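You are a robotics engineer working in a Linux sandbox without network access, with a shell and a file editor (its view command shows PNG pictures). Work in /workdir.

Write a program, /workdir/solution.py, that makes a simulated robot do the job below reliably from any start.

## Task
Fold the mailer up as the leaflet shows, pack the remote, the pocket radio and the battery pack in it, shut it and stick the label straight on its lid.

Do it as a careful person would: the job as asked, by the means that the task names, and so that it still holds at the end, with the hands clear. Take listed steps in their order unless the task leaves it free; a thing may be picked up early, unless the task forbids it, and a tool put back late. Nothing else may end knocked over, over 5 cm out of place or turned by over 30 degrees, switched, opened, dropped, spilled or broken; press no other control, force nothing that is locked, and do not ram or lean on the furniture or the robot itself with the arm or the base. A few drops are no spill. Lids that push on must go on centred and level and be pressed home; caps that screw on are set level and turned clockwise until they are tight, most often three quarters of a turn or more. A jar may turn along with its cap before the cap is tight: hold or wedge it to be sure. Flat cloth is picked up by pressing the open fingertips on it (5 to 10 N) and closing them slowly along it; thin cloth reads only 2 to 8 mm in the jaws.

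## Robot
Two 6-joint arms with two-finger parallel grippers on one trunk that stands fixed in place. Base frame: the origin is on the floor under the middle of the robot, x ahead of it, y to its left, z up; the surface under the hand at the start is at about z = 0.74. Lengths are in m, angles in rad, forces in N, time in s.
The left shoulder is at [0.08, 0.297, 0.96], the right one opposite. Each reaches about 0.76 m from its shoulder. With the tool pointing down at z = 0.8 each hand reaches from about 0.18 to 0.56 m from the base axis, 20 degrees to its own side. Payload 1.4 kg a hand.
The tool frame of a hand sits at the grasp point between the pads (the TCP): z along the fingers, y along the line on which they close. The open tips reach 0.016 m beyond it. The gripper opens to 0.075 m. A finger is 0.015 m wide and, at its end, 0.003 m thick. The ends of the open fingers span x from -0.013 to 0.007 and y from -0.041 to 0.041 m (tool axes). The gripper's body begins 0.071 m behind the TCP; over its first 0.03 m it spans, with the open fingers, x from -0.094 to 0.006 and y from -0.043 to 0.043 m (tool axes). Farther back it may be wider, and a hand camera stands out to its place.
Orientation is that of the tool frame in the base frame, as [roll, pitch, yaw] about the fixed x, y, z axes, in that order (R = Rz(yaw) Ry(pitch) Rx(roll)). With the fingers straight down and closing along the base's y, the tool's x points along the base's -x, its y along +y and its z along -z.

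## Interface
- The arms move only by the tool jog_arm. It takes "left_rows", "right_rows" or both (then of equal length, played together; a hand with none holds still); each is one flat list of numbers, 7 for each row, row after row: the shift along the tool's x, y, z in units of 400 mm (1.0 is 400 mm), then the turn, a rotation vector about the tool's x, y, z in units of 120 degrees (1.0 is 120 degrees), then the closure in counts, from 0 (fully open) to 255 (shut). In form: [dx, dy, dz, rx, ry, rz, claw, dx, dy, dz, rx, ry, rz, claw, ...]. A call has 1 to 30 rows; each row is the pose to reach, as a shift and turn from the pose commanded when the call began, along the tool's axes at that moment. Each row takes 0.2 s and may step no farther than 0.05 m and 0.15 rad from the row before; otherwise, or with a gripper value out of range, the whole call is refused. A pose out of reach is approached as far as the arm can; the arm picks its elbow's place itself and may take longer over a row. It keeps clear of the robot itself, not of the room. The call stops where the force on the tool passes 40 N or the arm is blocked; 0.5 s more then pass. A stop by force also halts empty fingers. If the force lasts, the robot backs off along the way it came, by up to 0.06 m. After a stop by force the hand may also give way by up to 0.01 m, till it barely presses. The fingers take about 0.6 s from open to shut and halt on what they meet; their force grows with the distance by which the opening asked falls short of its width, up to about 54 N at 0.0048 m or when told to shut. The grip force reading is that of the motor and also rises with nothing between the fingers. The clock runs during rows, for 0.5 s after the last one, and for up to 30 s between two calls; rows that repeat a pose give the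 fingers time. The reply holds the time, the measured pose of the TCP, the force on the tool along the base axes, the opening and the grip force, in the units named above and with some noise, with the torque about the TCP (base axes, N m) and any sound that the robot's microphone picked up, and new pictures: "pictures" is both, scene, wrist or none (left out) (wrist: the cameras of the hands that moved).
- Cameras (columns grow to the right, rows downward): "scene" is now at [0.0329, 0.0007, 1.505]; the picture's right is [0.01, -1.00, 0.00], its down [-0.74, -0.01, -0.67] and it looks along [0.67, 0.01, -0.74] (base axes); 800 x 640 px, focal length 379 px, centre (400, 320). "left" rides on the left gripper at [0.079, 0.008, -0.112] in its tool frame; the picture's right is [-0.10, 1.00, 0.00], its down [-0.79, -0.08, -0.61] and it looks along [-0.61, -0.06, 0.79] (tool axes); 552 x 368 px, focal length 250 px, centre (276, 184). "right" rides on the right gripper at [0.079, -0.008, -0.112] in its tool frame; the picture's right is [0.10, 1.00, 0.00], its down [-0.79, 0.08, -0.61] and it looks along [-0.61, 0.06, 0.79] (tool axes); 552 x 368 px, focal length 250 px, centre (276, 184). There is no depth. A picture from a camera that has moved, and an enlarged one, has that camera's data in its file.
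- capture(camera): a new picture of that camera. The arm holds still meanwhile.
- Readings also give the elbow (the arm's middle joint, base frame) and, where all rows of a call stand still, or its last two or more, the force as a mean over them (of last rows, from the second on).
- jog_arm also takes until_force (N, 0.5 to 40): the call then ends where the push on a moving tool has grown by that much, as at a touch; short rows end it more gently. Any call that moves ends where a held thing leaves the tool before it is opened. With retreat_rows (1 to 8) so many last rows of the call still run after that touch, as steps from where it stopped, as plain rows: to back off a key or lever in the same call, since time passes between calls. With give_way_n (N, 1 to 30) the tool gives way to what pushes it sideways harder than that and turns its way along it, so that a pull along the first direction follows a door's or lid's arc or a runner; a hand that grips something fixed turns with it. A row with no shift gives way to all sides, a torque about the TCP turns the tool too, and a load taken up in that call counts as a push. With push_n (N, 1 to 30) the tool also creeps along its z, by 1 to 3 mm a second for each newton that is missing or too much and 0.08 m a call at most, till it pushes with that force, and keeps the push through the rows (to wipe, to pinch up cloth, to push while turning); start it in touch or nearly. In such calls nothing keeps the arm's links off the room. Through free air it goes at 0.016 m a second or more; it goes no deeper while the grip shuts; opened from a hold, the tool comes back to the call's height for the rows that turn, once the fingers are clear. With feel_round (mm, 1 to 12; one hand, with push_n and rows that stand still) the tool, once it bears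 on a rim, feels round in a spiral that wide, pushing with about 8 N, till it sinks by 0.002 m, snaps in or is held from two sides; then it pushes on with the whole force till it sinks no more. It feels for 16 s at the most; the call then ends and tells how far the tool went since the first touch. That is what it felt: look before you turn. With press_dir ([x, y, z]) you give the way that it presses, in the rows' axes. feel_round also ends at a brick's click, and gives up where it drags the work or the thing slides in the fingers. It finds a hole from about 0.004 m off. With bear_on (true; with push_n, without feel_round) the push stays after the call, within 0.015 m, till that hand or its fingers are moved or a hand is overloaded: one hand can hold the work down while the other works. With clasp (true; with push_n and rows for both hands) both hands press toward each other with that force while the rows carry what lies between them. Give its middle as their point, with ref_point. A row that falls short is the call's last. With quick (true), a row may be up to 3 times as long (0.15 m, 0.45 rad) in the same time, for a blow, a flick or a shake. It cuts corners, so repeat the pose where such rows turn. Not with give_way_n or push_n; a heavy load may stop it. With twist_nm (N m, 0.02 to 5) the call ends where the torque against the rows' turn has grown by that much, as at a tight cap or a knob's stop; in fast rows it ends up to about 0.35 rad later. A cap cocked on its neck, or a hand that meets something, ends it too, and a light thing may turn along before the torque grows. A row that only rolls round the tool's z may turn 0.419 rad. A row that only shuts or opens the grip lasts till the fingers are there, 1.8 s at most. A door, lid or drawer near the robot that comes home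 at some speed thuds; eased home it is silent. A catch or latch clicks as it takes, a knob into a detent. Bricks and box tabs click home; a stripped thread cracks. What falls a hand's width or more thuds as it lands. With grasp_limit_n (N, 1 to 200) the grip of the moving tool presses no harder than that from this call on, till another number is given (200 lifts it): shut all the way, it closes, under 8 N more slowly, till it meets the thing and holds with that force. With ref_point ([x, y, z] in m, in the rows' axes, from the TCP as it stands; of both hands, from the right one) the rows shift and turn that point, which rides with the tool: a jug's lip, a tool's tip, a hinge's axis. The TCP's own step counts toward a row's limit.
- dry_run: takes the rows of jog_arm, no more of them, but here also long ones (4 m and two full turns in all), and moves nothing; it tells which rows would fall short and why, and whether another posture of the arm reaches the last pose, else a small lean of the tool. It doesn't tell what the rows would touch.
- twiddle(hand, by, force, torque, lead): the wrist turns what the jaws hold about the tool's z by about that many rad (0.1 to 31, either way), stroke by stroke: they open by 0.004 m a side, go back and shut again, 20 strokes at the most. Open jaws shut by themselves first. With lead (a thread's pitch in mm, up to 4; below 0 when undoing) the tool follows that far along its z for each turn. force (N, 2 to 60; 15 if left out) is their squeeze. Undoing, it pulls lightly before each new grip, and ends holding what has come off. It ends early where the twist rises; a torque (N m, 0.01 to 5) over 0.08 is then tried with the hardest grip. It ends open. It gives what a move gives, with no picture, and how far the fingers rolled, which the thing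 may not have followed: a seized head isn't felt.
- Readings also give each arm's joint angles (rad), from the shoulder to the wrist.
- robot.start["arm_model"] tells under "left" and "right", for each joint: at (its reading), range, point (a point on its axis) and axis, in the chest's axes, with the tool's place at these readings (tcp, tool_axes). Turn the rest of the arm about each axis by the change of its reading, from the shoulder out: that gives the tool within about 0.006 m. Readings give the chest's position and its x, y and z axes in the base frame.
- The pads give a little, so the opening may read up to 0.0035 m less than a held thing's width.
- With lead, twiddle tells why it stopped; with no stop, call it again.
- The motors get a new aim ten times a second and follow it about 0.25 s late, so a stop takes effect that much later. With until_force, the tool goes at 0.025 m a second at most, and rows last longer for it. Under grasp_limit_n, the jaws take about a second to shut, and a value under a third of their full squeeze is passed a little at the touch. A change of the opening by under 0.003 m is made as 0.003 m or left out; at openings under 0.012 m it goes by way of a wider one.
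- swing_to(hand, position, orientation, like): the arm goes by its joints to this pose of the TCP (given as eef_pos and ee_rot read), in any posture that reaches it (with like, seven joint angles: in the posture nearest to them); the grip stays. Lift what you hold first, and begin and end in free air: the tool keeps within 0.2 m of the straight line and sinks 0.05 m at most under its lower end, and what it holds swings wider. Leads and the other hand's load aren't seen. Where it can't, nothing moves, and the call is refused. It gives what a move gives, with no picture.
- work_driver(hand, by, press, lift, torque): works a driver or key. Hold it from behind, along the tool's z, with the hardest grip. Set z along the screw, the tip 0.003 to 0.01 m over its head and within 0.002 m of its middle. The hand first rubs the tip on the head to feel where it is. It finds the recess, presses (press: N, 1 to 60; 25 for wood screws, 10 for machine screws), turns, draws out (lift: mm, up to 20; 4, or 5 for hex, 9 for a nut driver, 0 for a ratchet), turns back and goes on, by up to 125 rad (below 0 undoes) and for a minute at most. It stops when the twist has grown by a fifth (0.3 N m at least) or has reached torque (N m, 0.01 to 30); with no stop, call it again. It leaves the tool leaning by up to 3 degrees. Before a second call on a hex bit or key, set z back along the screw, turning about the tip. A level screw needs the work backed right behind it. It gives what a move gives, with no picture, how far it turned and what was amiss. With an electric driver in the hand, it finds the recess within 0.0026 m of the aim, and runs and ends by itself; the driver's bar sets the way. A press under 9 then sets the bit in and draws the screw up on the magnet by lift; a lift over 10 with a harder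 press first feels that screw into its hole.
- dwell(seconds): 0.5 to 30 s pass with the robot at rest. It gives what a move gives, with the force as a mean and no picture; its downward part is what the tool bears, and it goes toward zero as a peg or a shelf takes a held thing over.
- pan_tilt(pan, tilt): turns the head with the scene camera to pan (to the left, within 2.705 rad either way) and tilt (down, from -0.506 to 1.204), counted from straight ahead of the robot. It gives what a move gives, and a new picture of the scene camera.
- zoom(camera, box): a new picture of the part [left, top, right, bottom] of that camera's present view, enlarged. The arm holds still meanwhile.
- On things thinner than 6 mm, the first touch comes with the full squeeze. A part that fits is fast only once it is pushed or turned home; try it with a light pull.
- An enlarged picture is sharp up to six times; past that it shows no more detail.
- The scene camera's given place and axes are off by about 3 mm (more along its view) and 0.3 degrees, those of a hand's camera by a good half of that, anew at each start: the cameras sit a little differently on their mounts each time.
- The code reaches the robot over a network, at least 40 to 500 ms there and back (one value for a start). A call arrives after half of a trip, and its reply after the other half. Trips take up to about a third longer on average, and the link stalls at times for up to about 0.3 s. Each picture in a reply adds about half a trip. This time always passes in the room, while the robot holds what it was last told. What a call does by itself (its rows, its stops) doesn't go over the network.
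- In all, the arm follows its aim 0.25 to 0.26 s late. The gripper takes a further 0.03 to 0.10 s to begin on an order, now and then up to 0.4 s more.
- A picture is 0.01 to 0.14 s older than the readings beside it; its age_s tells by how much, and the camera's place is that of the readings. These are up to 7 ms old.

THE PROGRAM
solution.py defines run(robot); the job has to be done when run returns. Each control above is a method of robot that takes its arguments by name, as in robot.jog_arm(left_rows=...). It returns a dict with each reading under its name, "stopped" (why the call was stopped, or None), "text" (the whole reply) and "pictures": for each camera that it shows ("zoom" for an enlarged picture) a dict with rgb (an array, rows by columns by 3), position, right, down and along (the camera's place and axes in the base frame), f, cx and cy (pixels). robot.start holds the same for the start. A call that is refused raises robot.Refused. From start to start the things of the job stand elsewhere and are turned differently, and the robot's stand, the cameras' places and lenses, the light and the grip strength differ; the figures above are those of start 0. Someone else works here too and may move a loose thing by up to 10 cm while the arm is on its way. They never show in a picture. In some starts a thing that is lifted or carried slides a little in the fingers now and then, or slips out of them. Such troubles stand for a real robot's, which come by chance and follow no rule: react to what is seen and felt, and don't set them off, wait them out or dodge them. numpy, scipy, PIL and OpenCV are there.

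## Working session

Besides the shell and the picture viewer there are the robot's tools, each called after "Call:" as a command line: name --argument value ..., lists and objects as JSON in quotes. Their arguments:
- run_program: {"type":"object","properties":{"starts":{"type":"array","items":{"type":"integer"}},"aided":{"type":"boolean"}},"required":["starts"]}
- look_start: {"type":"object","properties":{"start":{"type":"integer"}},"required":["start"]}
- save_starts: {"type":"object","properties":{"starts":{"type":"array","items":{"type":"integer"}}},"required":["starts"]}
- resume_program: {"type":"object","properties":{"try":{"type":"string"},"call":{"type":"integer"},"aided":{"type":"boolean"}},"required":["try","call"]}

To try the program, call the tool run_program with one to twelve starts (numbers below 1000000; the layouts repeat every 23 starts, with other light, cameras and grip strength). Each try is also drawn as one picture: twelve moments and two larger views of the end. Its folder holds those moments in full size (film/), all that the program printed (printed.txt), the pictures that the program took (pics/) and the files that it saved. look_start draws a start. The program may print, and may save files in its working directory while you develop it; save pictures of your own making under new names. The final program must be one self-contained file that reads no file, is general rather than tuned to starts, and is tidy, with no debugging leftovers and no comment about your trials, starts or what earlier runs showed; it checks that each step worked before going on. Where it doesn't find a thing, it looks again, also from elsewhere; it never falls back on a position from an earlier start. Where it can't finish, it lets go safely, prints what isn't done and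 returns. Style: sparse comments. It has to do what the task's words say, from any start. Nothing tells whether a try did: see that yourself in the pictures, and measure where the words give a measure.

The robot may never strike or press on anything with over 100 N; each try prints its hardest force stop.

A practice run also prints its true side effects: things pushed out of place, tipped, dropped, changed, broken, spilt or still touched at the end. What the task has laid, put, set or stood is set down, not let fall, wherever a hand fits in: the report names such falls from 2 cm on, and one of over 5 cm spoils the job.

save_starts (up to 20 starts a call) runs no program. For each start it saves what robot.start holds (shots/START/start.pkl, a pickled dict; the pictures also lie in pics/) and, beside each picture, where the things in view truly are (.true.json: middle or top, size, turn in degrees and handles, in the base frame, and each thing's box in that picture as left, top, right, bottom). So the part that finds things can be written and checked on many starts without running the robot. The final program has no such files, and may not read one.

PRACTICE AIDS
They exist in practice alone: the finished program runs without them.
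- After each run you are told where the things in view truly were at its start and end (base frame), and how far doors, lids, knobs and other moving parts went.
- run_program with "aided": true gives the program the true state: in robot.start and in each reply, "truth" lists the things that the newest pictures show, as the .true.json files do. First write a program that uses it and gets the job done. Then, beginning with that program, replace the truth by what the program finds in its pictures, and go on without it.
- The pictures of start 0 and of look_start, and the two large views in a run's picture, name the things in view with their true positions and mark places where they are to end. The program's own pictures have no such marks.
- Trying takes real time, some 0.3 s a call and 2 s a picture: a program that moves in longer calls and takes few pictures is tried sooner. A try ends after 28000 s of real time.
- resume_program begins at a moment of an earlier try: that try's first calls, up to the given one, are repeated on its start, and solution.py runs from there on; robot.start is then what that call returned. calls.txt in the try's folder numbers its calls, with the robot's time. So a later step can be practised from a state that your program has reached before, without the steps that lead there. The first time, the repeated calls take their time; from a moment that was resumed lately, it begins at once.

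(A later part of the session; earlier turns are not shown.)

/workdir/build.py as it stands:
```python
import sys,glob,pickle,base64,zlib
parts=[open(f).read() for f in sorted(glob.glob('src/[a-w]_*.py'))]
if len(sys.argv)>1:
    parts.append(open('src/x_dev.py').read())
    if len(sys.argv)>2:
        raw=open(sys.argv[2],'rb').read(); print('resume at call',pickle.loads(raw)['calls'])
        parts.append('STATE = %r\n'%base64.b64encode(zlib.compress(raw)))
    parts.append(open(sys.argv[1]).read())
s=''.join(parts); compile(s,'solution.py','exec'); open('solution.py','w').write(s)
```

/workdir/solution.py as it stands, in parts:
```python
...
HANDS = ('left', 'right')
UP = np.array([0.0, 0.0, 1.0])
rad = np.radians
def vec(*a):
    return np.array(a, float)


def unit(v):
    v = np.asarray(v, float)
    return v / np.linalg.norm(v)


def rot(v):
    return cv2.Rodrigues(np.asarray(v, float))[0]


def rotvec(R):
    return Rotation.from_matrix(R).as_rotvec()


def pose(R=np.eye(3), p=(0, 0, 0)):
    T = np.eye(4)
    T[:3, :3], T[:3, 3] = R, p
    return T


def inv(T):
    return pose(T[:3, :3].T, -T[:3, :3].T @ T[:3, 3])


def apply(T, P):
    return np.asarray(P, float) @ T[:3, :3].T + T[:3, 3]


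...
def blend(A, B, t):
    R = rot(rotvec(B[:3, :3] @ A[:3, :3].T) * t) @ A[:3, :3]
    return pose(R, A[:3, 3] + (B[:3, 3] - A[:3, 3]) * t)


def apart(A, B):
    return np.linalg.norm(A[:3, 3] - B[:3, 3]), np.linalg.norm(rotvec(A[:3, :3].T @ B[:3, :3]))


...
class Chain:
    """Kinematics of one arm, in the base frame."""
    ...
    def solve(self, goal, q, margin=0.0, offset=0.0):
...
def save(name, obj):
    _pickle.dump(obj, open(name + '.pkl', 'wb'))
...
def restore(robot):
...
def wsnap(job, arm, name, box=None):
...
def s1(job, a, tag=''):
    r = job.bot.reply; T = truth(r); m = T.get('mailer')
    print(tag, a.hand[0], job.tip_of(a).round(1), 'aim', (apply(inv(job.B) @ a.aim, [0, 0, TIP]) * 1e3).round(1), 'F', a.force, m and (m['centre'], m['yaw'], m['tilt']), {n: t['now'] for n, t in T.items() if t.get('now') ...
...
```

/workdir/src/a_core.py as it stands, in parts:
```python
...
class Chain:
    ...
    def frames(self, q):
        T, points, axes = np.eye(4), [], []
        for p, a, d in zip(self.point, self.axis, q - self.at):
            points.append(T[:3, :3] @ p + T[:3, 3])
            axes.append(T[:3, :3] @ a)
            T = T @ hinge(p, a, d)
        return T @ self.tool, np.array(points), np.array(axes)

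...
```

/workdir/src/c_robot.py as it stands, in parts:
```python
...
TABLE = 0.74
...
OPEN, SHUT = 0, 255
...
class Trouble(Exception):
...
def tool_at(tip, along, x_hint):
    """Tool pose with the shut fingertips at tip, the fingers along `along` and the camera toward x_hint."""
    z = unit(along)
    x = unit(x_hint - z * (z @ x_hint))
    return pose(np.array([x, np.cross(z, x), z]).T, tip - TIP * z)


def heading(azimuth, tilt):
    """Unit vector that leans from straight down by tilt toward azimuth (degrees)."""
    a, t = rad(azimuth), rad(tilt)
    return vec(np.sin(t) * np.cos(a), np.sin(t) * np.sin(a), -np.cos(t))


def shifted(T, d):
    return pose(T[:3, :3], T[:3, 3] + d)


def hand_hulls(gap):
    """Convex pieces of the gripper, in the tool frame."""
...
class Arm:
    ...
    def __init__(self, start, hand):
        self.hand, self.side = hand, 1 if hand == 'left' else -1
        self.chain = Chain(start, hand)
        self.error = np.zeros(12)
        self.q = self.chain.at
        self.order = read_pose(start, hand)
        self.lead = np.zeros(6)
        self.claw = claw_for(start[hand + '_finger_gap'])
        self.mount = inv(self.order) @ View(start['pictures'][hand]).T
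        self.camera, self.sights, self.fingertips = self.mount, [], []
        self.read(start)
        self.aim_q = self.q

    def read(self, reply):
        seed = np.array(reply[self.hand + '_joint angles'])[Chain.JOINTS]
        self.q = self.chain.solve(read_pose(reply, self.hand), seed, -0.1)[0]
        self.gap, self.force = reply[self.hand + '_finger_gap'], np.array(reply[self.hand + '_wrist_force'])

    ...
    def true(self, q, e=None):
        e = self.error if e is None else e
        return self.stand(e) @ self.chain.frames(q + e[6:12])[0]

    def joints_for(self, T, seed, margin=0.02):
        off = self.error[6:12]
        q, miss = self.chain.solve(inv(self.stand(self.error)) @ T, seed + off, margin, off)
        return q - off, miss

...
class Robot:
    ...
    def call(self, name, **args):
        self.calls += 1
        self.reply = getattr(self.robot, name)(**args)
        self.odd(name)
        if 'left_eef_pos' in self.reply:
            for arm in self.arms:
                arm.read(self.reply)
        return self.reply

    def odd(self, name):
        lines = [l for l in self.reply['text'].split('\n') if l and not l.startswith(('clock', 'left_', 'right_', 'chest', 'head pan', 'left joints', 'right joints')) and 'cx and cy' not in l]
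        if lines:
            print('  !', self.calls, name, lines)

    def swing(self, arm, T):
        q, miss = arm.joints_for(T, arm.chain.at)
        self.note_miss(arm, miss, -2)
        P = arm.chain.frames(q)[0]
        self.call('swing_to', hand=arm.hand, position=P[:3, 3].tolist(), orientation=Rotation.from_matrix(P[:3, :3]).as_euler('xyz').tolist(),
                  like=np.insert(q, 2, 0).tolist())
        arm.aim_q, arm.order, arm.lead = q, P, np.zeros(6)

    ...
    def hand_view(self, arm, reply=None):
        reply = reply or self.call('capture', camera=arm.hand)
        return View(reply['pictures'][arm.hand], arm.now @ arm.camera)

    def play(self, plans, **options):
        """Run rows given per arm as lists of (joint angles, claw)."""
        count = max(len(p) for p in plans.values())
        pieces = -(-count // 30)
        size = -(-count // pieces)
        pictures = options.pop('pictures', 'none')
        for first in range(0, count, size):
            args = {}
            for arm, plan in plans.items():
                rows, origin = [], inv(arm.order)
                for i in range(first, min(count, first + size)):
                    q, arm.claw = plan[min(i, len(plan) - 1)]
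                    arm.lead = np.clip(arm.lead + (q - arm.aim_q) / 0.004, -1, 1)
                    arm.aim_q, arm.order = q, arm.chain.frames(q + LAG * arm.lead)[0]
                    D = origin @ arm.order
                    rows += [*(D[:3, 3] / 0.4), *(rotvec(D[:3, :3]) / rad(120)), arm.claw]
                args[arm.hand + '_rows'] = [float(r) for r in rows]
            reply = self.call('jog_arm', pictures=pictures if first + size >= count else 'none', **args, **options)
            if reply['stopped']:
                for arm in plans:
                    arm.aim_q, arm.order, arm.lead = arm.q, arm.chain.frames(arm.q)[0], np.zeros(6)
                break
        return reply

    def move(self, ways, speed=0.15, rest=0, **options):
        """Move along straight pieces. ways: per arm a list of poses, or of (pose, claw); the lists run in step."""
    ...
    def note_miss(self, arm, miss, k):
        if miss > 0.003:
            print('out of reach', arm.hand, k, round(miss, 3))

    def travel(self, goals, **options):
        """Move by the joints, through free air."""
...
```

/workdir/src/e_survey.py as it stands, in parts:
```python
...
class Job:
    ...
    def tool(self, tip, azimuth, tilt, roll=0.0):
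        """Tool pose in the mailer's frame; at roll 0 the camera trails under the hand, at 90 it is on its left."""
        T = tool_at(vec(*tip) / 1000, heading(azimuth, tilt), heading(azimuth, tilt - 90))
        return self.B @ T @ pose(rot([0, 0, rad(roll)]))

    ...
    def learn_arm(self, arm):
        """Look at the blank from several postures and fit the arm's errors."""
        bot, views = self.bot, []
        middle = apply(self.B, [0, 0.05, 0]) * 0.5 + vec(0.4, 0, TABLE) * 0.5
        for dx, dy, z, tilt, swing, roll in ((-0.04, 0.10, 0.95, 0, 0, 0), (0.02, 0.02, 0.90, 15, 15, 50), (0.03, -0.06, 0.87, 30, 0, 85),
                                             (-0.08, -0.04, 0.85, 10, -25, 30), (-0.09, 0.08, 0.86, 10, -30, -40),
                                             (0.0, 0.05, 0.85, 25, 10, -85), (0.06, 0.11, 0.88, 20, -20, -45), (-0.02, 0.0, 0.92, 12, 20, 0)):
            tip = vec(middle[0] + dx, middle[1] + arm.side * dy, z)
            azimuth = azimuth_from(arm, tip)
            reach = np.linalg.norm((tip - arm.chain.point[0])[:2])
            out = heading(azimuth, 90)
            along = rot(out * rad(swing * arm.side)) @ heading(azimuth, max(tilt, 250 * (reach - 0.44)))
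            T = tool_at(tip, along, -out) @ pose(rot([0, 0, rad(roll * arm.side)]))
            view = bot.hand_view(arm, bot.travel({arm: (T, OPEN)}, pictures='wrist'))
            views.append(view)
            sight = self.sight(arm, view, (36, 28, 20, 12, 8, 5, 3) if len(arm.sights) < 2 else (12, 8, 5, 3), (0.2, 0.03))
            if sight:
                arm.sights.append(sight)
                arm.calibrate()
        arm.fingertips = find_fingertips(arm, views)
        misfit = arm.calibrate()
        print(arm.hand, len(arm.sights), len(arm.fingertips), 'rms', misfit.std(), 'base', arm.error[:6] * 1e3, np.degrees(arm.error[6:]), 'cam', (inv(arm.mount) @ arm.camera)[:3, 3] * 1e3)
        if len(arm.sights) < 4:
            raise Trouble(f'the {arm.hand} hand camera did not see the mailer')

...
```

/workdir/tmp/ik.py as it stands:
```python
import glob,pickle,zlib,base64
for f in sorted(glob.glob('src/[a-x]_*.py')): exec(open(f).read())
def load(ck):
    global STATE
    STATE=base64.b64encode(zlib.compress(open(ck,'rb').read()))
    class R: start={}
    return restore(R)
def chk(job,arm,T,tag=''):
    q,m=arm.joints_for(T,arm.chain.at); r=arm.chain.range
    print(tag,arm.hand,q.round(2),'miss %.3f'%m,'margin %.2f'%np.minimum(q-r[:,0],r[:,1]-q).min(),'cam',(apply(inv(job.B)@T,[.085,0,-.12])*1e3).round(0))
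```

View /workdir/start0/pics/000_scene.png

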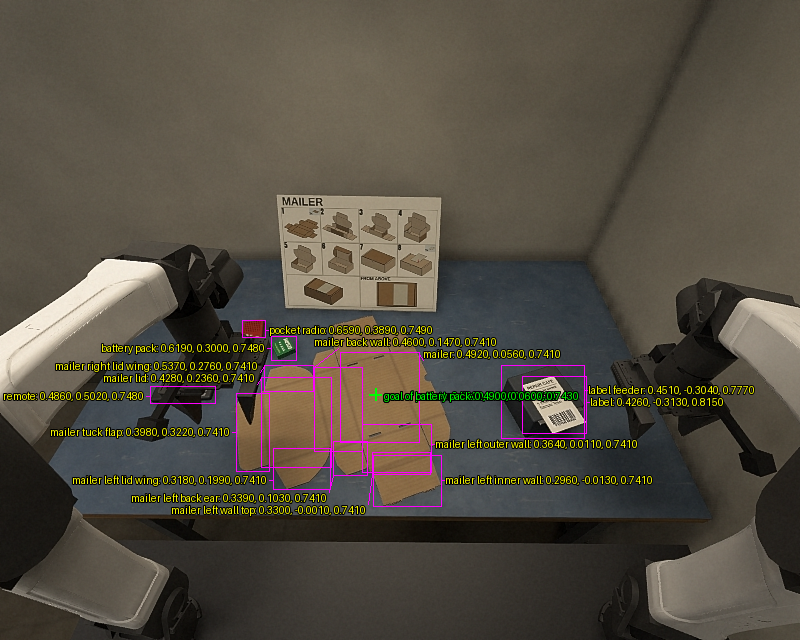

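View /workdir/runs/002_start0/z0.png

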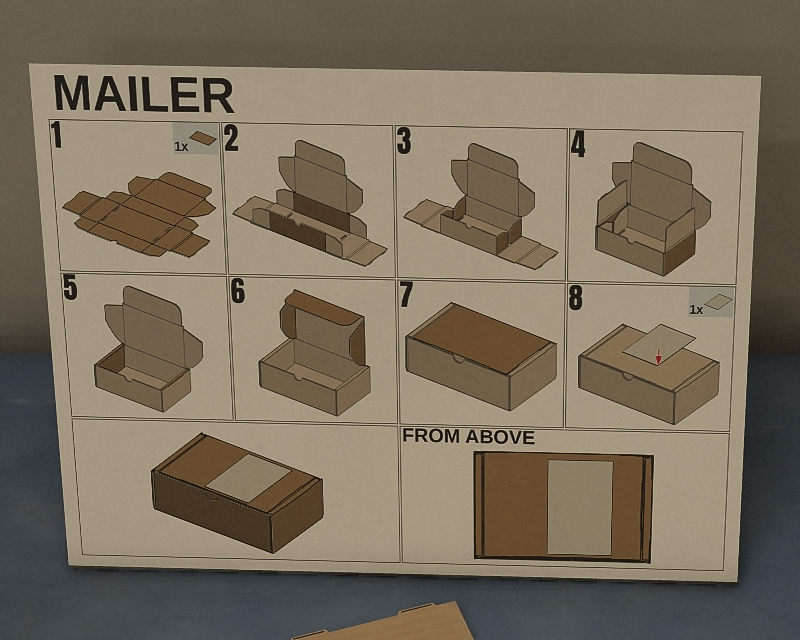

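View /workdir/runs/007_start5/film.png

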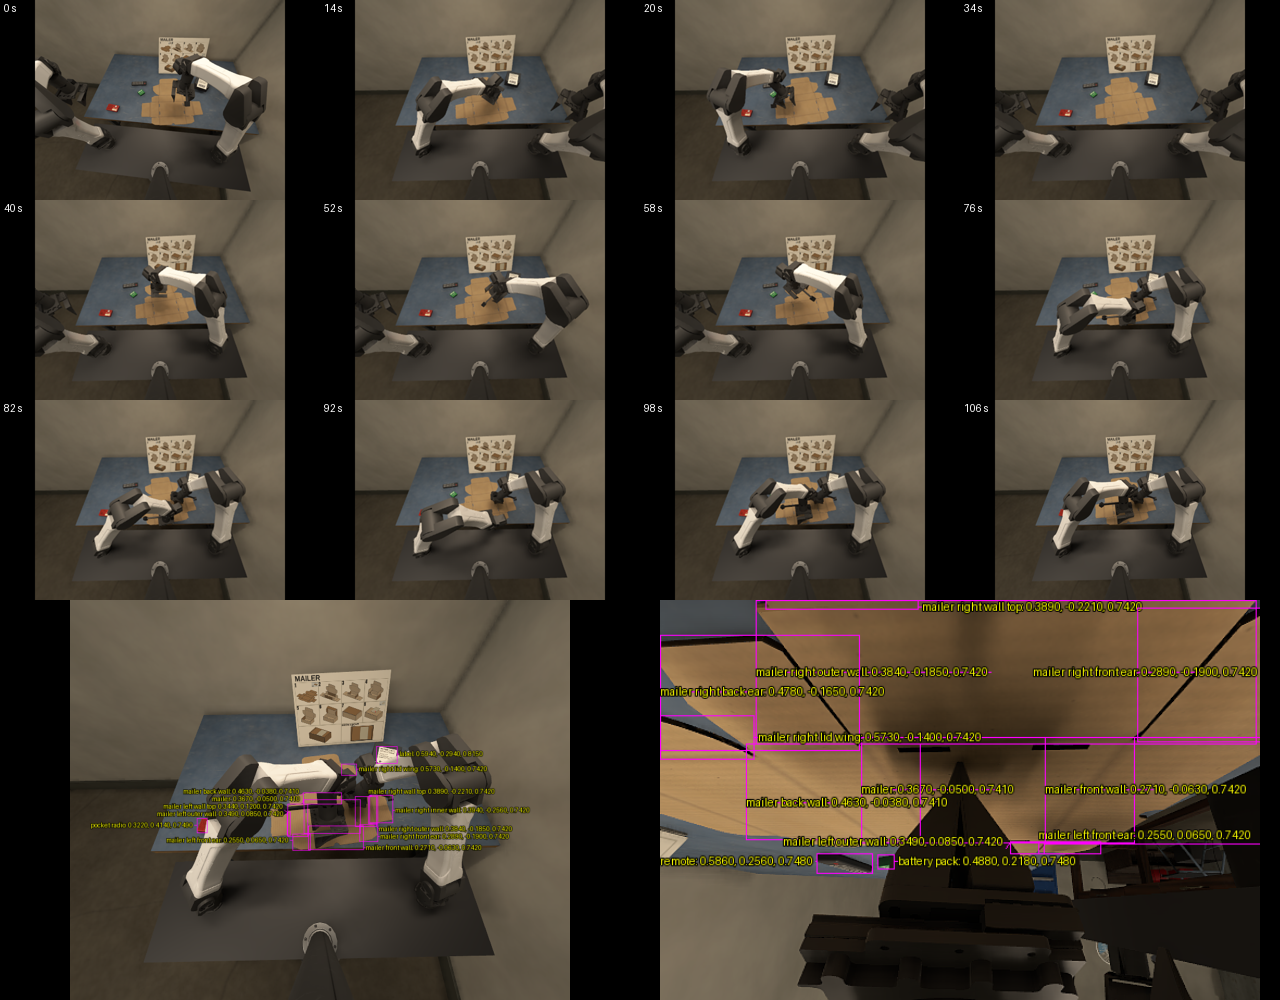

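```bash
cd /workdir && cat tmp/e5.py; echo ------; cat tmp/e6.py; echo -----; cat runs/007_start5/printed.txt | cut -c1-260 | head -40; python3 -c "
import json;d=json.load(open('shots/5/pics/000_scene.true.json'))
for t in d if isinstance(d,list) else d.get('things',d): print(json.dumps(t)[:420])"
```

```text
def run(robot):
    job=restore(robot)
    bot,L,R=job.bot,job.left,job.right
    hold=lambda z: job.tool((80,20,z),170,30,0)
    bot.travel({R:(hold(60),SHUT)}); s1(job,R,'jog')
    bot.swing(R,hold(50)); s1(job,R,'swing')
    bot.move({R:hold(12)}); s1(job,R,'down')
    bot.move({R:hold(-12)},speed=0.05); s1(job,R,'hold')
    f=lambda y,z,t=0,roll=90: job.tool((-70,y,z),90,t,roll)
    bot.travel({L:(f(-140,60),SHUT)}); s1(job,L,'jog')
    bot.swing(L,f(-140,50)); s1(job,L,'swing')
    for name,t,roll,claw,dy in (('vertical shut',0,90,SHUT,0),('tilt50 open',55,90,OPEN,0),('vertical pad',0,90,OPEN,0)):
        def g(y,z):
            T=f(y,z,t,roll)
            if claw==OPEN:
                s=-np.sign(T[:3,1]@(job.B[:3,1]+UP))
                T=shifted(T,-s*0.0385*T[:3,1])
            return T
        print(name)
        zt=0 if name!='vertical pad' else 3
        bot.move({L:[(g(-142,40),claw),g(-142,8)]}); s1(job,L,'above')
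        bot.move({L:g(-142,-3)},speed=0.03); s1(job,L,'down')
        bot.move({L:g(-120,-3)},speed=0.03); s1(job,L,'push')
        wsnap(job,L,name,[176,100,376,233])
        for a in (5,10,25):
            bot.move({L:g(-64-57*np.cos(rad(a)),57*np.sin(rad(a)))},speed=0.03); s1(job,L,a)
        wsnap(job,L,name+' up',[176,100,376,233])
        bot.move({L:g(-150,40)}); s1(job,L,'off')
------
def run(robot):
    job=restore(robot)
    bot,L,R=job.bot,job.left,job.right
    hold=lambda z: job.tool((50,0,z),175,38,0)
    bot.swing(R,hold(50)); bot.move({R:(hold(12),SHUT)})
    bot.move({R:hold(-12)},speed=0.05); s1(job,R,'hold')
    first=True
    for name,t,roll,claw in (('tilt60 shut',60,90,SHUT),('tilt60 open',60,90,OPEN),('pad',8,90,OPEN)):
        def g(x,z):
            T=job.tool((x,0,z),0,t,roll)
            if claw==OPEN:
                s=-np.sign(T[:3,1]@(job.B[:3,0]+UP))
                T=shifted(T,-s*0.0385*T[:3,1])
            return T
        print(name)
        if first: bot.swing(L,g(-255,50)); first=False
        bot.move({L:[(g(-255,30),claw),g(-255,8)]})
        bot.move({L:g(-255,-2)},speed=0.04); s1(job,L,'down')
        bot.move({L:g(-238,-2)},speed=0.04); s1(job,L,'touch')
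        bot.move({L:g(-226,-2)},speed=0.04); s1(job,L,'push')
        for x,z in ((-225,5),(-222,12),(-215,25)):
            bot.move({L:g(x,z)},speed=0.04); s1(job,L,z)
        wsnap(job,L,name+' up')
        bot.move({L:g(-265,30)}); s1(job,L,'off')
    f=lambda a,r=48: job.tool((-80,-64-r*np.cos(rad(a)),r*np.sin(rad(a))),20,45,90)
    bot.move({L:[(job.tool((-255,-60,60),0,30,90),SHUT),job.tool((-120,-160,40),20,45,90),job.tool((-90,-150,-8),20,45,90),job.tool((-85,-127,-8),20,45,90)]}); s1(job,L,'under')
    bot.move({L:job.tool((-80,-120,15),20,45,90)},speed=0.05); s1(job,L,'lift')
    wsnap(job,L,'lift')
    for a in (30,60,90,120):
        bot.move({L:[f(a-15),f(a)]},speed=0.08); s1(job,L,a)
        bot.move({L:[f(a-20),f(max(a-50,10))]},speed=0.08); s1(job,L,'back')
    wsnap(job,L,'end')
    bot.call('dwell',seconds=5); s1(job,L,'later')
-----
jog r [79.3 17.6 57.9] aim [80. 20. 60.] F [-0.9 -0.2  1. ] ([0.365, -0.052, 0.741], -82.0, 0) {}
swing r [80.  20.3 52.1] aim [80. 20. 50.] F [-1.2  0.6  0.9] ([0.365, -0.052, 0.741], -82.0, 0) {}
down r [80.5 18.  11.9] aim [80. 20. 12.] F [-0.6 -0.2  2.3] ([0.365, -0.052, 0.741], -82.0, 0) {}
hold r [79.5 16.6  4.8] aim [ 80.  20. -12.] F [-5.1 -3.8 16.9] ([0.365, -0.051, 0.741], -82.0, 0) {}
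jog l [ -69.  -141.2   59.5] aim [ -70. -140.   60.] F [-0.9 -0.2  1.7] ([0.365, -0.051, 0.741], -82.0, 0) {}
swing l [ -68.8 -141.3   52.4] aim [ -70. -140.   50.] F [ 1.6 -2.2 -0.3] ([0.365, -0.051, 0.741], -82.0, 0) {}
vertical shut
above l [ -70.8 -144.1    7.6] aim [ -70. -142.    8.] F [ 0.5 -0.5  1.1] ([0.365, -0.051, 0.741], -82.0, 0) {}
down l [ -72.  -143.7   -3.2] aim [ -70. -142.   -3.] F [-2.5  5.3  1.3] ([0.365, -0.051, 0.741], -82.0, 0) {}
push l [ -71.2 -128.6   -3.1] aim [ -70. -120.   -3.] F [-1.1 -4.7  0.9] ([0.366, -0.051, 0.741], -82.0, 0) {}
SNAP 0 vertical shut
   TRUE ([0.366, -0.051, 0.741], -82.0, 0) {}
5 l [ -71.2 -127.8    2. ] aim [ -70.  -120.8    5. ] F [-1.9 -0.1 -1.6] ([0.367, -0.05, 0.741], -82.0, 0) {'front wall': 0.7}
10 l [ -67.3 -120.2   10.8] aim [ -70.  -120.1    9.9] F [ 3.4 -5.4 -2.5] ([0.367, -0.05, 0.741], -82.0, 0) {'front wall': 0.9}
25 l [ -69.5 -116.9   24.1] aim [ -70.  -115.7   24.1] F [ 0.6 -2.  -1.5] ([0.367, -0.05, 0.741], -82.0, 0) {'front wall': 0.9}
SNAP 1 vertical shut up
   TRUE ([0.367, -0.05, 0.741], -82.0, 0) {'front wall': 0.9}
off l [ -70.8 -151.6   37.6] aim [ -70. -150.   40.] F [-0.7  2.7 -0.7] ([0.367, -0.05, 0.741], -82.0, 0) {'front wall': 0.9}
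tilt50 open
  ! 37 jog_arm ["left hand out of reach, approached as far as the arm can: row 5 (row 5: the arm would meet the robot's body; short by 0.002 m and 0.087 rad)", 'stops so far: 1', "stopped in row 6 (left hand): the arm was blocked (hand on the robot's body); th
above l [ -69.8 -121.4   58.9] aim [ -69.8 -121.4   58.9] F [-0.1  0.3  0.1] ([0.367, -0.05, 0.741], -83.0, 0) {'front wall': 0.9}
  ! 38 jog_arm ["left hand out of reach, approached as far as the arm can: row 4 (row 4: the arm would meet the robot's body; short by 0.003 m and 0.052 rad)", 'stops so far: 1']
down l [ -68.3 -104.1   64.9] aim [ -70.  -119.9   28.5] F [5.7 0.9 4. ] ([0.367, -0.05, 0.741], -82.0, 0) {'front wall': 0.9}
  ! 39 jog_arm ['stops so far: 1']
push l [ -72.9 -100.2   43.7] aim [-70.  -97.9  28.6] F [-2.3  2.3  2.1] ([0.367, -0.05, 0.741], -82.0, 0) {'front wall': 0.9}
SNAP 2 tilt50 open
   TRUE ([0.367, -0.05, 0.741], -82.0, 0) {'front wall': 0.9}
  ! 41 jog_arm ['stops so far: 1']
5 l [-75.9 -99.6  46.8] aim [-70.  -98.7  36.5] F [ 0.1 -2.2 -1.5] ([0.367, -0.05, 0.741], -82.0, 0) {'front wall': 0.9}
  ! 42 jog_arm ['stops so far: 1']
10 l [-76.5 -96.3  51.6] aim [-70.  -98.1  41.4] F [-0.6 -0.9 -2.5] ([0.367, -0.05, 0.741], -82.0, 0) {'front wall': 0.9}
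  ! 43 jog_arm ['stops so far: 1']
25 l [-78.  -86.3  61.7] aim [-70.  -93.6  55.6] F [-1.4  0.1 -2.2] ([0.367, -0.05, 0.741], -82.0, 0) {'front wall': 0.9}
SNAP 3 tilt50 open up
   TRUE ([0.367, -0.05, 0.741], -82.0, 0) {'front wall': 0.9}
  ! 45 jog_arm ['stops so far: 1']
off l [ -72.5 -110.4   93.7] aim [ -70.  -127.9   71.5] F [ 1.  -2.2 -3. ] ([0.367, -0.05, 0.741], -82.0, 0) {'front wall': 0.9}
vertical pad
  ! 46 jog_arm ['left hand out of reach, approached as far as the arm can: row 10 (row 10: the arm would meet the other arm; short by 0.003 m and 0.0 rad)', 'stops so far: 1']
above l [ -80.2 -108.6   39.1] aim [ -70.  -103.5    8. ] F [ 2.  -2.1  0.9] ([0.367, -0.05, 0.741], -82.0, 0) {'front wall': 0.9}
{"name": "mailer", "centre": [0.365, -0.052, 0.741], "size": [0.206, 0.128, 0.003], "yaw": -82.0, "tilt": 0, "foot_top_z": [0.74, 0.743], "box": [395, 324, 483, 374]}
{"name": "remote", "centre": [0.586, 0.256, 0.748], "size": [0.135, 0.04, 0.016], "yaw": 99.0, "tilt": 0, "foot_top_z": [0.74, 0.755], "box": [309, 260, 357, 275]}
{"name": "mailer inside", "top": [0.369, -0.051, 0.743], "size": [0.162, 0.101], "yaw": -82.0}
{"name": "pocket radio", "centre": [0.322, 0.414, 0.749], "size": [0.092, 0.054, 0.018], "yaw": 83.0, "tilt": 0, "foot_top_z": [0.74, 0.758], "box": [227, 332, 272, 360]}
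{"name": "battery pack", "centre": [0.488, 0.218, 0.748], "size": [0.048, 0.046, 0.016], "yaw": -44.0, "tilt": 0, "foot_top_z": [0.74, 0.756], "box": [328, 285, 352, 308]}
{"name": "label", "centre": [0.594, -0.294, 0.815], "size": [0.076, 0.114, 0.0], "yaw": -107.0, "tilt": 0, "foot_top_z": [0.814, 0.816], "box": [518, 251, 552, 286]}
{"name": "mailer front wall", "centre": [0.27, -0.065, 0.741], "moves": "turns", "axis": [-0.14, 0.99, 0.0], "pivot": [0.302, -0.061, 0.741], "now": 0.0, "shut_open": [90.0, 0.0], "box": [398, 371, 486, 401]}
{"name": "mailer right front ear", "centre": [0.289, -0.192, 0.741], "handles": [[0.296, -0.215, 0.741]], "moves": "turns", "axis": [-0.99, -0.14, 0.0], "pivot": [0.283, -0.164, 0.741], "now": -0.0, "shut_open": [90.0, 0.0], "box": [482, 371, 510, 397]}
{"name": "mailer right outer wall", "centre": [0.384, -0.186, 0.741], "moves": "turns", "axis": [-0.99, -0.14, 0.0], "pivot": [0.38, -0.154, 0.741], "now": 0.0, "shut_open": [90.0, 0.0], "box": [475, 323, 510, 371]}
{"name": "mailer back wall", "centre": [0.461, -0.038, 0.741], "moves": "turns", "axis": [0.14, -0.99, 0.0], "pivot": [0.428, -0.043, 0.741], "now": -0.0, "shut_open": [90.0, 0.0], "box": [396, 303, 473, 327]}
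{"name": "mailer right wall top", "centre": [0.389, -0.222, 0.741], "moves": "turns", "axis": [-0.99, -0.14, 0.0], "pivot": [0.389, -0.218, 0.741], "now": 0.0, "shut_open": [90.0, 0.0], "box": [500, 324, 512, 369]}
{"name": "mailer left front ear", "centre": [0.253, 0.062, 0.741], "handles": [[0.253, 0.086, 0.741]], "moves": "turns", "axis": [0.99, 0.14, 0.0], "pivot": [0.255, 0.034, 0.741], "now": -0.0, "shut_open": [90.0, 0.0], "box": [373, 375, 399, 400]}
{"name": "mailer left outer wall", "centre": [0.346, 0.083, 0.741], "moves": "turns", "axis": [0.99, 0.14, 0.0], "pivot": [0.35, 0.051, 0.741], "now": 0.0, "shut_open": [90.0, 0.0], "box": [369, 326, 397, 376]}
{"name": "mailer right back ear", "centre": [0.477, -0.166, 0.741], "handles": [[0.477, -0.189, 0.741]], "moves": "turns", "axis": [-0.99, -0.14, 0.0], "pivot": [0.475, -0.137, 0.741], "now": 0.0, "shut_open": [90.0, 0.0], "box": [470, 304, 483, 323]}
{"name": "mailer right inner wall", "centre": [0.394, -0.257, 0.741], "handles": [[0.398, -0.281, 0.741]], "moves": "turns", "axis": [-0.99, -0.14, 0.0], "pivot": [0.39, -0.225, 0.741], "now": 0.0, "shut_open": [90.0, 0.0], "box": [502, 324, 537, 369]}
{"name": "mailer left wall top", "centre": [0.341, 0.119, 0.741], "moves": "turns", "axis": [0.99, 0.14, 0.0], "pivot": [0.341, 0.115, 0.741], "now": 0.0, "shut_open": [90.0, 0.0], "box": [367, 329, 370, 374]}
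```

```bash
cd /workdir && cat > tmp/k.py <<'E'
exec(open('tmp/ik.py').read())
job=load('runs/006_start5/ck_ready.pkl')
for a in job.bot.arms:
    c=a.chain
    print(a.hand,c.range.T)
    T,P,A=c.frames(np.zeros(6)); print(P.round(4)); print(A.round(2)); print(T.round(3))
    T,P,A=c.frames(np.array([0,0,np.pi/2,0,np.pi/2,0])); print(P.round(4)); print(A.round(2)); print(T.round(3))
    print(a.error)
print(job.B)
E
python3 tmp/k.py; sed -n 1,30p runs/008_start5/calls.txt | cut -c1-200
```

```text
left [[-2.5831 -1.5359  0.0349 -1.5359  0.0349 -2.0595]
 [ 3.0194  2.0595  3.0543  1.5359  3.1067  2.0595]]
[[ 0.0597  0.3     0.9191]
 [ 0.0797  0.3     0.96  ]
 [ 0.0796  0.3     1.224 ]
 [ 0.0197  0.3     1.469 ]
 [-0.0198  0.3     1.543 ]
 [ 0.0197  0.2646  1.543 ]]
[[ 0.  0. -1.]
 [-0.  1.  0.]
 [-0.  1. -0.]
 [-0.  1.  0.]
 [-1. -0.  0.]
 [-0.  1. -0.]]
[[ 1.     0.     0.     0.064]
 [ 0.     0.    -1.     0.134]
 [-0.     1.     0.     1.543]
 [ 0.     0.     0.     1.   ]]
[[0.0597 0.3    0.9191]
 [0.0797 0.3    0.96  ]
 [0.0796 0.3    1.224 ]
 [0.3246 0.3001 1.284 ]
 [0.3986 0.3002 1.3235]
 [0.434  0.3002 1.284 ]]
[[ 0.  0. -1.]
 [-0.  1.  0.]
 [-0.  1. -0.]
 [-0.  1. -0.]
 [ 0. -0.  1.]
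 [-1. -0. -0.]]
[[ 0.    -0.     1.     0.565]
 [ 0.     1.     0.     0.3  ]
 [-1.     0.     0.     1.24 ]
 [ 0.     0.     0.     1.   ]]
[ 0.0045 -0.0074  0.0045 -0.0137  0.0015  0.0026 -0.0013 -0.0002  0.0104 -0.0736 -0.0041  0.034 ]
right [[-2.5831 -1.5359  0.0349 -1.5359  0.0349 -2.0595]
 [ 3.0194  2.0595  3.0543  1.5359  3.1067  2.0595]]
[[ 0.0599 -0.3     0.9191]
 [ 0.08   -0.3     0.96  ]
 [ 0.0799 -0.2999  1.224 ]
 [ 0.0199 -0.3     1.469 ]
 [-0.0196 -0.3     1.543 ]
 [ 0.0199 -0.2648  1.543 ]]
[[ 0.  0.  1.]
 [-0.  1.  0.]
 [-0.  1.  0.]
 [-0.  1. -0.]
 [ 1.  0.  0.]
 [-0.  1.  0.]]
[[ 1.     0.    -0.     0.064]
 [ 0.     0.     1.    -0.134]
 [ 0.    -1.     0.     1.543]
 [ 0.     0.     0.     1.   ]]
[[ 0.0599 -0.3     0.9191]
 [ 0.08   -0.3     0.96  ]
 [ 0.0799 -0.2999  1.224 ]
 [ 0.3249 -0.2999  1.284 ]
 [ 0.399  -0.2999  1.3235]
 [ 0.4342 -0.2999  1.284 ]]
[[ 0.  0.  1.]
 [-0.  1.  0.]
 [-0.  1.  0.]
 [-0.  1.  0.]
 [ 0.  0. -1.]
 [ 1.  0.  0.]]
[[ 0.    -0.     1.     0.565]
 [-0.     1.     0.    -0.3  ]
 [-1.    -0.     0.     1.24 ]
 [ 0.     0.     0.     1.   ]]
[-0.0114 -0.012  -0.0087  0.0083 -0.005  -0.0008 -0.0024  0.0023  0.0093  0.015  -0.0503  0.0339]
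[[ 0.1435  0.9897  0.      0.3679]
 [-0.9897  0.1435  0.     -0.0511]
 [ 0.      0.      1.      0.74  ]
 [ 0.      0.      0.      1.    ]]
1 3.2 s jog_arm
2 4.5 s pan_tilt
3 5.0 s zoom
4 8.8 s jog_arm
5 11.6 s jog_arm
6 13.8 s jog_arm
7 16.8 s jog_arm
8 20.3 s jog_arm
9 23.4 s jog_arm
10 25.6 s jog_arm
11 29.1 s jog_arm
12 34.3 s jog_arm
13 37.3 s jog_arm
14 40.4 s jog_arm
15 42.6 s jog_arm
16 45.6 s jog_arm
17 49.3 s jog_arm
18 52.4 s jog_arm
19 54.5 s jog_arm
20 58.2 s jog_arm
21 63.0 s jog_arm
22 64.6 s swing_to
23 65.8 s jog_arm
24 67.1 s jog_arm
25 68.6 s swing_to
26 74.0 s jog_arm
27 79.7 s jog_arm
28 85.5 s jog_arm
29 87.6 s jog_arm
30 90.7 s jog_arm
```

```bash
cd /workdir && ls runs/007_start5/film runs/007_start5/pics | head -50
```

```text
runs/007_start5/film:
00_0s.png
01_14s.png
02_20s.png
03_34s.png
04_40s.png
05_52s.png
06_58s.png
07_76s.png
08_82s.png
09_92s.png
10_98s.png
11_106s.png

runs/007_start5/pics:
043_zoom.json
043_zoom.png
048_zoom.json
048_zoom.png
054_zoom.json
054_zoom.png
059_zoom.json
059_zoom.png
065_zoom.json
065_zoom.png
070_zoom.json
070_zoom.png
```

```bash
cd /workdir && python3 - <<'E'
s=open('src/c_robot.py').read()
s=s.replace("""        if miss > 0.003:
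            print('out of reach', arm.hand, k, round(miss, 3))
""","""        if miss > 0.003:
            raise Trouble(f'a pose is out of the {arm.hand} arm\\'s reach ({k}, {miss:.3f})')
""")
s=s.replace("""            if reply['stopped']:
                for arm in plans:""","""            if reply['stopped'] or 'out of reach' in reply['text']:
                for arm in plans:""")
s=s.replace("""'left joints', 'right joints'))""","""'left joints', 'right joints', 'stops so far', 'taken'))""")
open('src/c_robot.py','w').write(s)
s=open('src/e_survey.py').read()
s=s.replace("""            view = bot.hand_view(arm, bot.travel({arm: (T, OPEN)}, pictures='wrist'))
""","""            T = arm.true(arm.joints_for(T, arm.chain.at, 0.08)[0])
            view = bot.hand_view(arm, bot.travel({arm: (T, OPEN)}, pictures='wrist'))
""")
open('src/e_survey.py','w').write(s)
E
cat > tmp/fake.py <<'E'
"""kinematic dry run of solution.py:  python3 tmp/fake.py"""
import sys,os,pickle,numpy as np
src=open('/workdir/solution.py').read()
os.makedirs('/tmp/fake',exist_ok=True); os.chdir('/tmp/fake')
G={}; exec(src,G); globals().update({k:v for k,v in G.items() if not k.startswith('__')})
class Refused(Exception): pass
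class Fake:
    Refused=Refused
    def __init__(s):
        s.start={}; j=restore(s); s.job=j
        s.order={a.hand:a.order.copy() for a in j.bot.arms}; s.q={a.hand:a.q.copy() for a in j.bot.arms}; s.claw={a.hand:a.claw for a in j.bot.arms}
        s.arms={a.hand:a for a in j.bot.arms}; s.t=0; s.n=j.bot.calls; s.log=[]; s.start=s.reply(0)
    def reply(s,dt,pics=()):
        s.t+=dt+0.3; r=dict(clock=s.t,stopped=None,text='',pictures={})
        for h in HANDS:
            T=s.arms[h].chain.frames(s.q[h])[0]
            r[h+'_eef_pos']=T[:3,3].tolist(); r[h+'_ee_rot']=Rotation.from_matrix(T[:3,:3]).as_euler('xyz').tolist()
            r[h+'_joint angles']=np.insert(s.q[h],2,0).tolist(); r[h+'_finger_gap']=round(0.075*(1-s.claw[h]/255),4); r[h+'_wrist_force']=[0,0,0]; r[h+'_gripper_force']=0
        for k in ('scene','zoom','left','right'):
            r['pictures'][k]=dict(rgb=np.zeros((640,800,3),np.uint8),f=379,cx=400,cy=320,position=[0.03,0,1.5],right=[0,-1,0],down=[-.74,0,-.67],along=[.67,0,-.74])
        return r
    def check(s):
        out=[]
        for h in HANDS:
            a=s.arms[h]; T=a.true(s.q[h]); z=min(apply(T,x)[:,2].min() for x in hand_hulls(0.075*(1-s.claw[h]/255))[1:2]+hand_hulls(0.075*(1-s.claw[h]/255))[3:])
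            r=a.chain.range; out+=[(z-TABLE)*1e3,np.minimum(s.q[h]-r[:,0],r[:,1]-s.q[h]).min()]
        if 'clearance' in G: out+=[1e3*c for c in G['clearance'](s.arms['left'],s.q['left'],s.arms['right'],s.q['right'])]
        s.log.append((s.n,dict(s.q),dict(s.claw)))
        return out
    def jog_arm(s,**k):
        s.n+=1; rows={h:np.reshape(k[h+'_rows'],(-1,7)) for h in HANDS if h+'_rows' in k}; n=len(next(iter(rows.values()))); assert n<=30
        O=dict(s.order); C=[]
        for i in range(n):
            for h,r in rows.items():
                T=O[h]@pose(rot(r[i,3:6]*rad(120)),r[i,:3]*0.4); d,a=apart(T,s.order[h])
                if d>0.05 or a>0.15: print('   FAKE refused step',h,i,d,a)
                s.order[h]=T; s.q[h],m=s.arms[h].chain.solve(T,s.q[h]); s.claw[h]=r[i,6]
                if m>0.002: print('   FAKE miss',h,i,m)
            C.append(s.check())
        c=np.min(C,0); print('   call',s.n,'rows',n,'zbody L %.0f R %.0f  jmargin L %.2f R %.2f'%(c[0],c[2],c[1],c[3]),'clear',c[4:].round(0),'<<<<<<' if min(c[0],c[2])<2 or min(c[1],c[3])<0.02 or (len(c)>4 and c[4:].min()<3) else '')
        return s.reply(0.2*n+0.5)
    def swing_to(s,hand,position,orientation,like):
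        s.n+=1; s.order[hand]=pose(Rotation.from_euler('xyz',orientation).as_matrix(),position); q0=s.q[hand]; q1=np.array(like)[Chain.JOINTS]; C=[]
        for t in np.linspace(0,1,12): s.q[hand]=q0+(q1-q0)*t; C.append(s.check())
        print('   call',s.n,'swing',np.min(C,0).round(2)); return s.reply(2)
    def __getattr__(s,name):
        if name.startswith('_'): raise AttributeError
        def f(**k): s.n+=1; return s.reply(k.get('seconds',0))
        return f
f=Fake()
try: G['run'](f)
finally: print('sim time',f.t); pickle.dump(f.log,open('log.pkl','wb'))
E
cat > tmp/e7.py <<'E'
def probes(job,n):
    bot,L,R=job.bot,job.left,job.right
    rng=np.random.default_rng(1); log=[]
    def rand_pose(a,tip):
        while True:
            az=rng.uniform(-130,30)*a.side; t=rng.uniform(0,55)
            T=tool_at(tip,heading(az,t),heading(az,t-90))@pose(rot([0,0,rng.uniform(-np.pi,np.pi)]))
            q,m=a.chain.solve(T,a.chain.at,0.1)
            if m<0.001: return T
            if rng.random()<0.03: return None
    def rows(a,Ts):
        out=[]
        for T in Ts:
            D=inv(a.order)@T; out+=[*(D[:3,3]/0.4),*(rotvec(D[:3,:3])/rad(120)),255]
        return [float(x) for x in out]
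    while len(log)<n:
        body=len(log)%4==3
        if body:
            a=L if rng.random()<0.5 else R
            p=vec(0.36,a.side*rng.uniform(-0.05,0.35),rng.uniform(0.745,0.86)); T=rand_pose(a,p)
            if T is None: continue
            W={a:[shifted(T,vec(-0.01*i,0,0)) for i in range(24)]}
        else:
            p=vec(rng.uniform(0.3,0.48),rng.uniform(-0.1,0.1),rng.uniform(0.75,0.85))
            d=unit([rng.uniform(-0.8,0.8),1,rng.uniform(-0.2,0.2)]); off=rng.normal(size=3)*0.02
            A,B=rand_pose(L,p+off+0.15*d),rand_pose(R,p-0.15*d)
            if A is None or B is None: continue
            W={L:[shifted(A,-d*0.014*i) for i in range(24)],R:[B]*24}
        Q={}; ok=True
        for a,Ts in W.items():
            q=a.chain.at; Q[a.hand]=[]
            for T in Ts:
                q,m=a.chain.solve(T,q,0.04); Q[a.hand].append(q if m<0.001 else q*np.nan)
            ok&=np.isfinite(Q[a.hand][10]).all() and np.isfinite(Q[a.hand][0]).all()
        if not ok: continue
        args={a.hand+'_rows':rows(a,[blend(a.order,Ts[0],t) for t in (.2,.4,.6,.8)]+Ts) for a,Ts in W.items()}
        try: text=bot.robot.dry_run(**args)['text']
        except Exception as e: text='REFUSED '+str(e)
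        log.append((body,{h:np.array(q) for h,q in Q.items()},text))
        if len(log)<5: print(text)
    save('probes',log)
def run(robot):
    job=restore(robot)
    bot,L,R=job.bot,job.left,job.right
    probes(job,300)
    hold=lambda z: job.tool((50,0,z),175,38,0)
    bot.swing(R,hold(50)); bot.move({R:(hold(12),SHUT)})
    bot.move({R:hold(-12)},speed=0.05); s1(job,R,'hold')
    first=True
    for name,t,claw in (('tilt58 shut',58,SHUT),('tilt62 open',62,OPEN),('pad',0,OPEN)):
        def g(x,z):
            T=job.tool((x,0,z),0,t,-90)
            if claw==OPEN:
                s=-np.sign(T[:3,1]@(job.B[:3,0]+UP))
                T=shifted(T,-s*0.0385*T[:3,1])
            return T
        print(name)
        if first: bot.swing(L,g(-255,50)); first=False
        bot.move({L:[(g(-255,40),claw),g(-255,8)]})
        bot.move({L:g(-255,-2)},speed=0.04); s1(job,L,'down')
        bot.move({L:g(-238,-2)},speed=0.04); s1(job,L,'touch')
        bot.move({L:g(-226,-2)},speed=0.04); s1(job,L,'push')
        for x,z in ((-225,4),(-222,12),(-215,25)):
            bot.move({L:g(x,z)},speed=0.04); s1(job,L,z)
        wsnap(job,L,name+' up')
        bot.move({L:g(-265,30)}); s1(job,L,'off')
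E
python3 build.py tmp/e7.py runs/006_start5/ck_ready.pkl && sed -i 's/probes(job,300)/probes(job,4)/' solution.py && python3 tmp/fake.py 2>&1 | cut -c1-200
```

```text
resume at call 21




   call 26 swing [269.43   0.1   70.13   0.16]
   call 27 rows 2 zbody L 269 R 29  jmargin L 0.10 R 0.87 clear [] 
   call 28 rows 3 zbody L 269 R 5  jmargin L 0.10 R 0.87 clear [] 
hold r [ 50.2  -3.3 -14.9] aim [ 50.  -0. -12.] F [0 0 0] None {}
tilt58 shut
   call 29 swing [27.84  0.1   5.2   0.87]
   call 30 rows 3 zbody L 13 R 5  jmargin L 0.53 R 0.87 clear [] 
   call 31 rows 2 zbody L 3 R 5  jmargin L 0.53 R 0.87 clear [] 
down l [-254.9    1.    -3.3] aim [-255.   -0.   -2.] F [0 0 0] None {}
   call 32 rows 3 zbody L 4 R 5  jmargin L 0.52 R 0.87 clear [] 
touch l [-237.    -0.7   -0.5] aim [-238.   -0.   -2.] F [0 0 0] None {}
   call 33 rows 2 zbody L 6 R 5  jmargin L 0.52 R 0.87 clear [] 
push l [-225.1   -0.7   -0.6] aim [-226.   -0.   -2.] F [0 0 0] None {}
   call 34 rows 1 zbody L 11 R 5  jmargin L 0.53 R 0.87 clear [] 
4 l [-224.2   -1.8    5.4] aim [-225.    -0.1    4. ] F [0 0 0] None {}
   call 35 rows 2 zbody L 15 R 5  jmargin L 0.53 R 0.87 clear [] 
12 l [-221.3   -1.7   13.3] aim [-222.   -0.   12.] F [0 0 0] None {}
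   call 36 rows 2 zbody L 26 R 5  jmargin L 0.53 R 0.87 clear [] 
25 l [-214.5   -1.7   25.9] aim [-215.    -0.1   25. ] F [0 0 0] None {}
SNAP 0 tilt58 shut up
   TRUE None {}
   call 38 rows 2 zbody L 34 R 5  jmargin L 0.52 R 0.87 clear [] 
off l [-266.2    0.6   28.5] aim [-265.   -0.   30.] F [0 0 0] None {}
tilt62 open
   call 39 rows 4 zbody L 15 R 5  jmargin L 0.45 R 0.87 clear [] 
   call 40 rows 2 zbody L 5 R 5  jmargin L 0.45 R 0.87 clear [] 
down l [-235.8    0.3   31.4] aim [-236.9   -0.    32. ] F [0 0 0] None {}
   call 41 rows 3 zbody L 7 R 5  jmargin L 0.45 R 0.87 clear [] 
touch l [-218.9   -0.9   33.5] aim [-219.9   -0.    32. ] F [0 0 0] None {}
   call 42 rows 2 zbody L 7 R 5  jmargin L 0.46 R 0.87 clear [] 
push l [-207.3   -0.9   32.9] aim [-207.9   -0.    32. ] F [0 0 0] None {}
   call 43 rows 1 zbody L 13 R 5  jmargin L 0.46 R 0.87 clear [] 
4 l [-206.4   -1.8   38.9] aim [-206.9   -0.1   38. ] F [0 0 0] None {}
   call 44 rows 2 zbody L 17 R 5  jmargin L 0.46 R 0.87 clear [] 
12 l [-203.5   -1.7   46.7] aim [-203.9   -0.    46. ] F [0 0 0] None {}
   call 45 rows 2 zbody L 28 R 5  jmargin L 0.47 R 0.87 clear [] 
25 l [-196.5   -1.6   59.6] aim [-196.9   -0.1   59. ] F [0 0 0] None {}
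SNAP 1 tilt62 open up
   TRUE None {}
   call 47 rows 2 zbody L 37 R 5  jmargin L 0.45 R 0.87 clear [] 
off l [-247.5    0.9   63.4] aim [-246.9   -0.    64. ] F [0 0 0] None {}
pad
   call 48 rows 12 zbody L 36 R 5  jmargin L 0.57 R 0.87 clear [] 
   call 49 rows 2 zbody L 26 R 5  jmargin L 0.90 R 0.87 clear [] 
down l [-217.6   -2.7   -4.7] aim [-216.5   -0.    -2. ] F [0 0 0] None {}
   call 50 rows 3 zbody L 28 R 5  jmargin L 0.89 R 0.87 clear [] 
touch l [-199.    -0.2   -3.1] aim [-199.5   -0.1   -2. ] F [0 0 0] None {}
   call 51 rows 2 zbody L 28 R 5  jmargin L 0.87 R 0.87 clear [] 
push l [-187.    -0.3   -3.2] aim [-187.5   -0.1   -2. ] F [0 0 0] None {}
   call 52 rows 1 zbody L 38 R 5  jmargin L 0.85 R 0.87 clear [] 
4 l [-184.6    2.     6.7] aim [-186.5   -0.     4. ] F [0 0 0] None {}
   call 53 rows 2 zbody L 42 R 5  jmargin L 0.82 R 0.87 clear [] 
12 l [-181.6    1.9   14.8] aim [-183.5   -0.    12. ] F [0 0 0] None {}
   call 54 rows 2 zbody L 52 R 5  jmargin L 0.77 R 0.87 clear [] 
25 l [-174.7    1.6   27.9] aim [-176.5   -0.1   25. ] F [0 0 0] None {}
SNAP 2 pad up
   TRUE None {}
   call 56 rows 2 zbody L 59 R 5  jmargin L 0.80 R 0.87 clear [] 
off l [-228.1    0.5   30.8] aim [-226.5   -0.    30. ] F [0 0 0] None {}
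sim time 41.00000000000001
```

```bash
cd /workdir && sed -i "s/('pad',0,OPEN)/('pad',18,OPEN)/" tmp/e7.py && python3 build.py tmp/e7.py runs/006_start5/ck_ready.pkl
```

```text
resume at call 21
```

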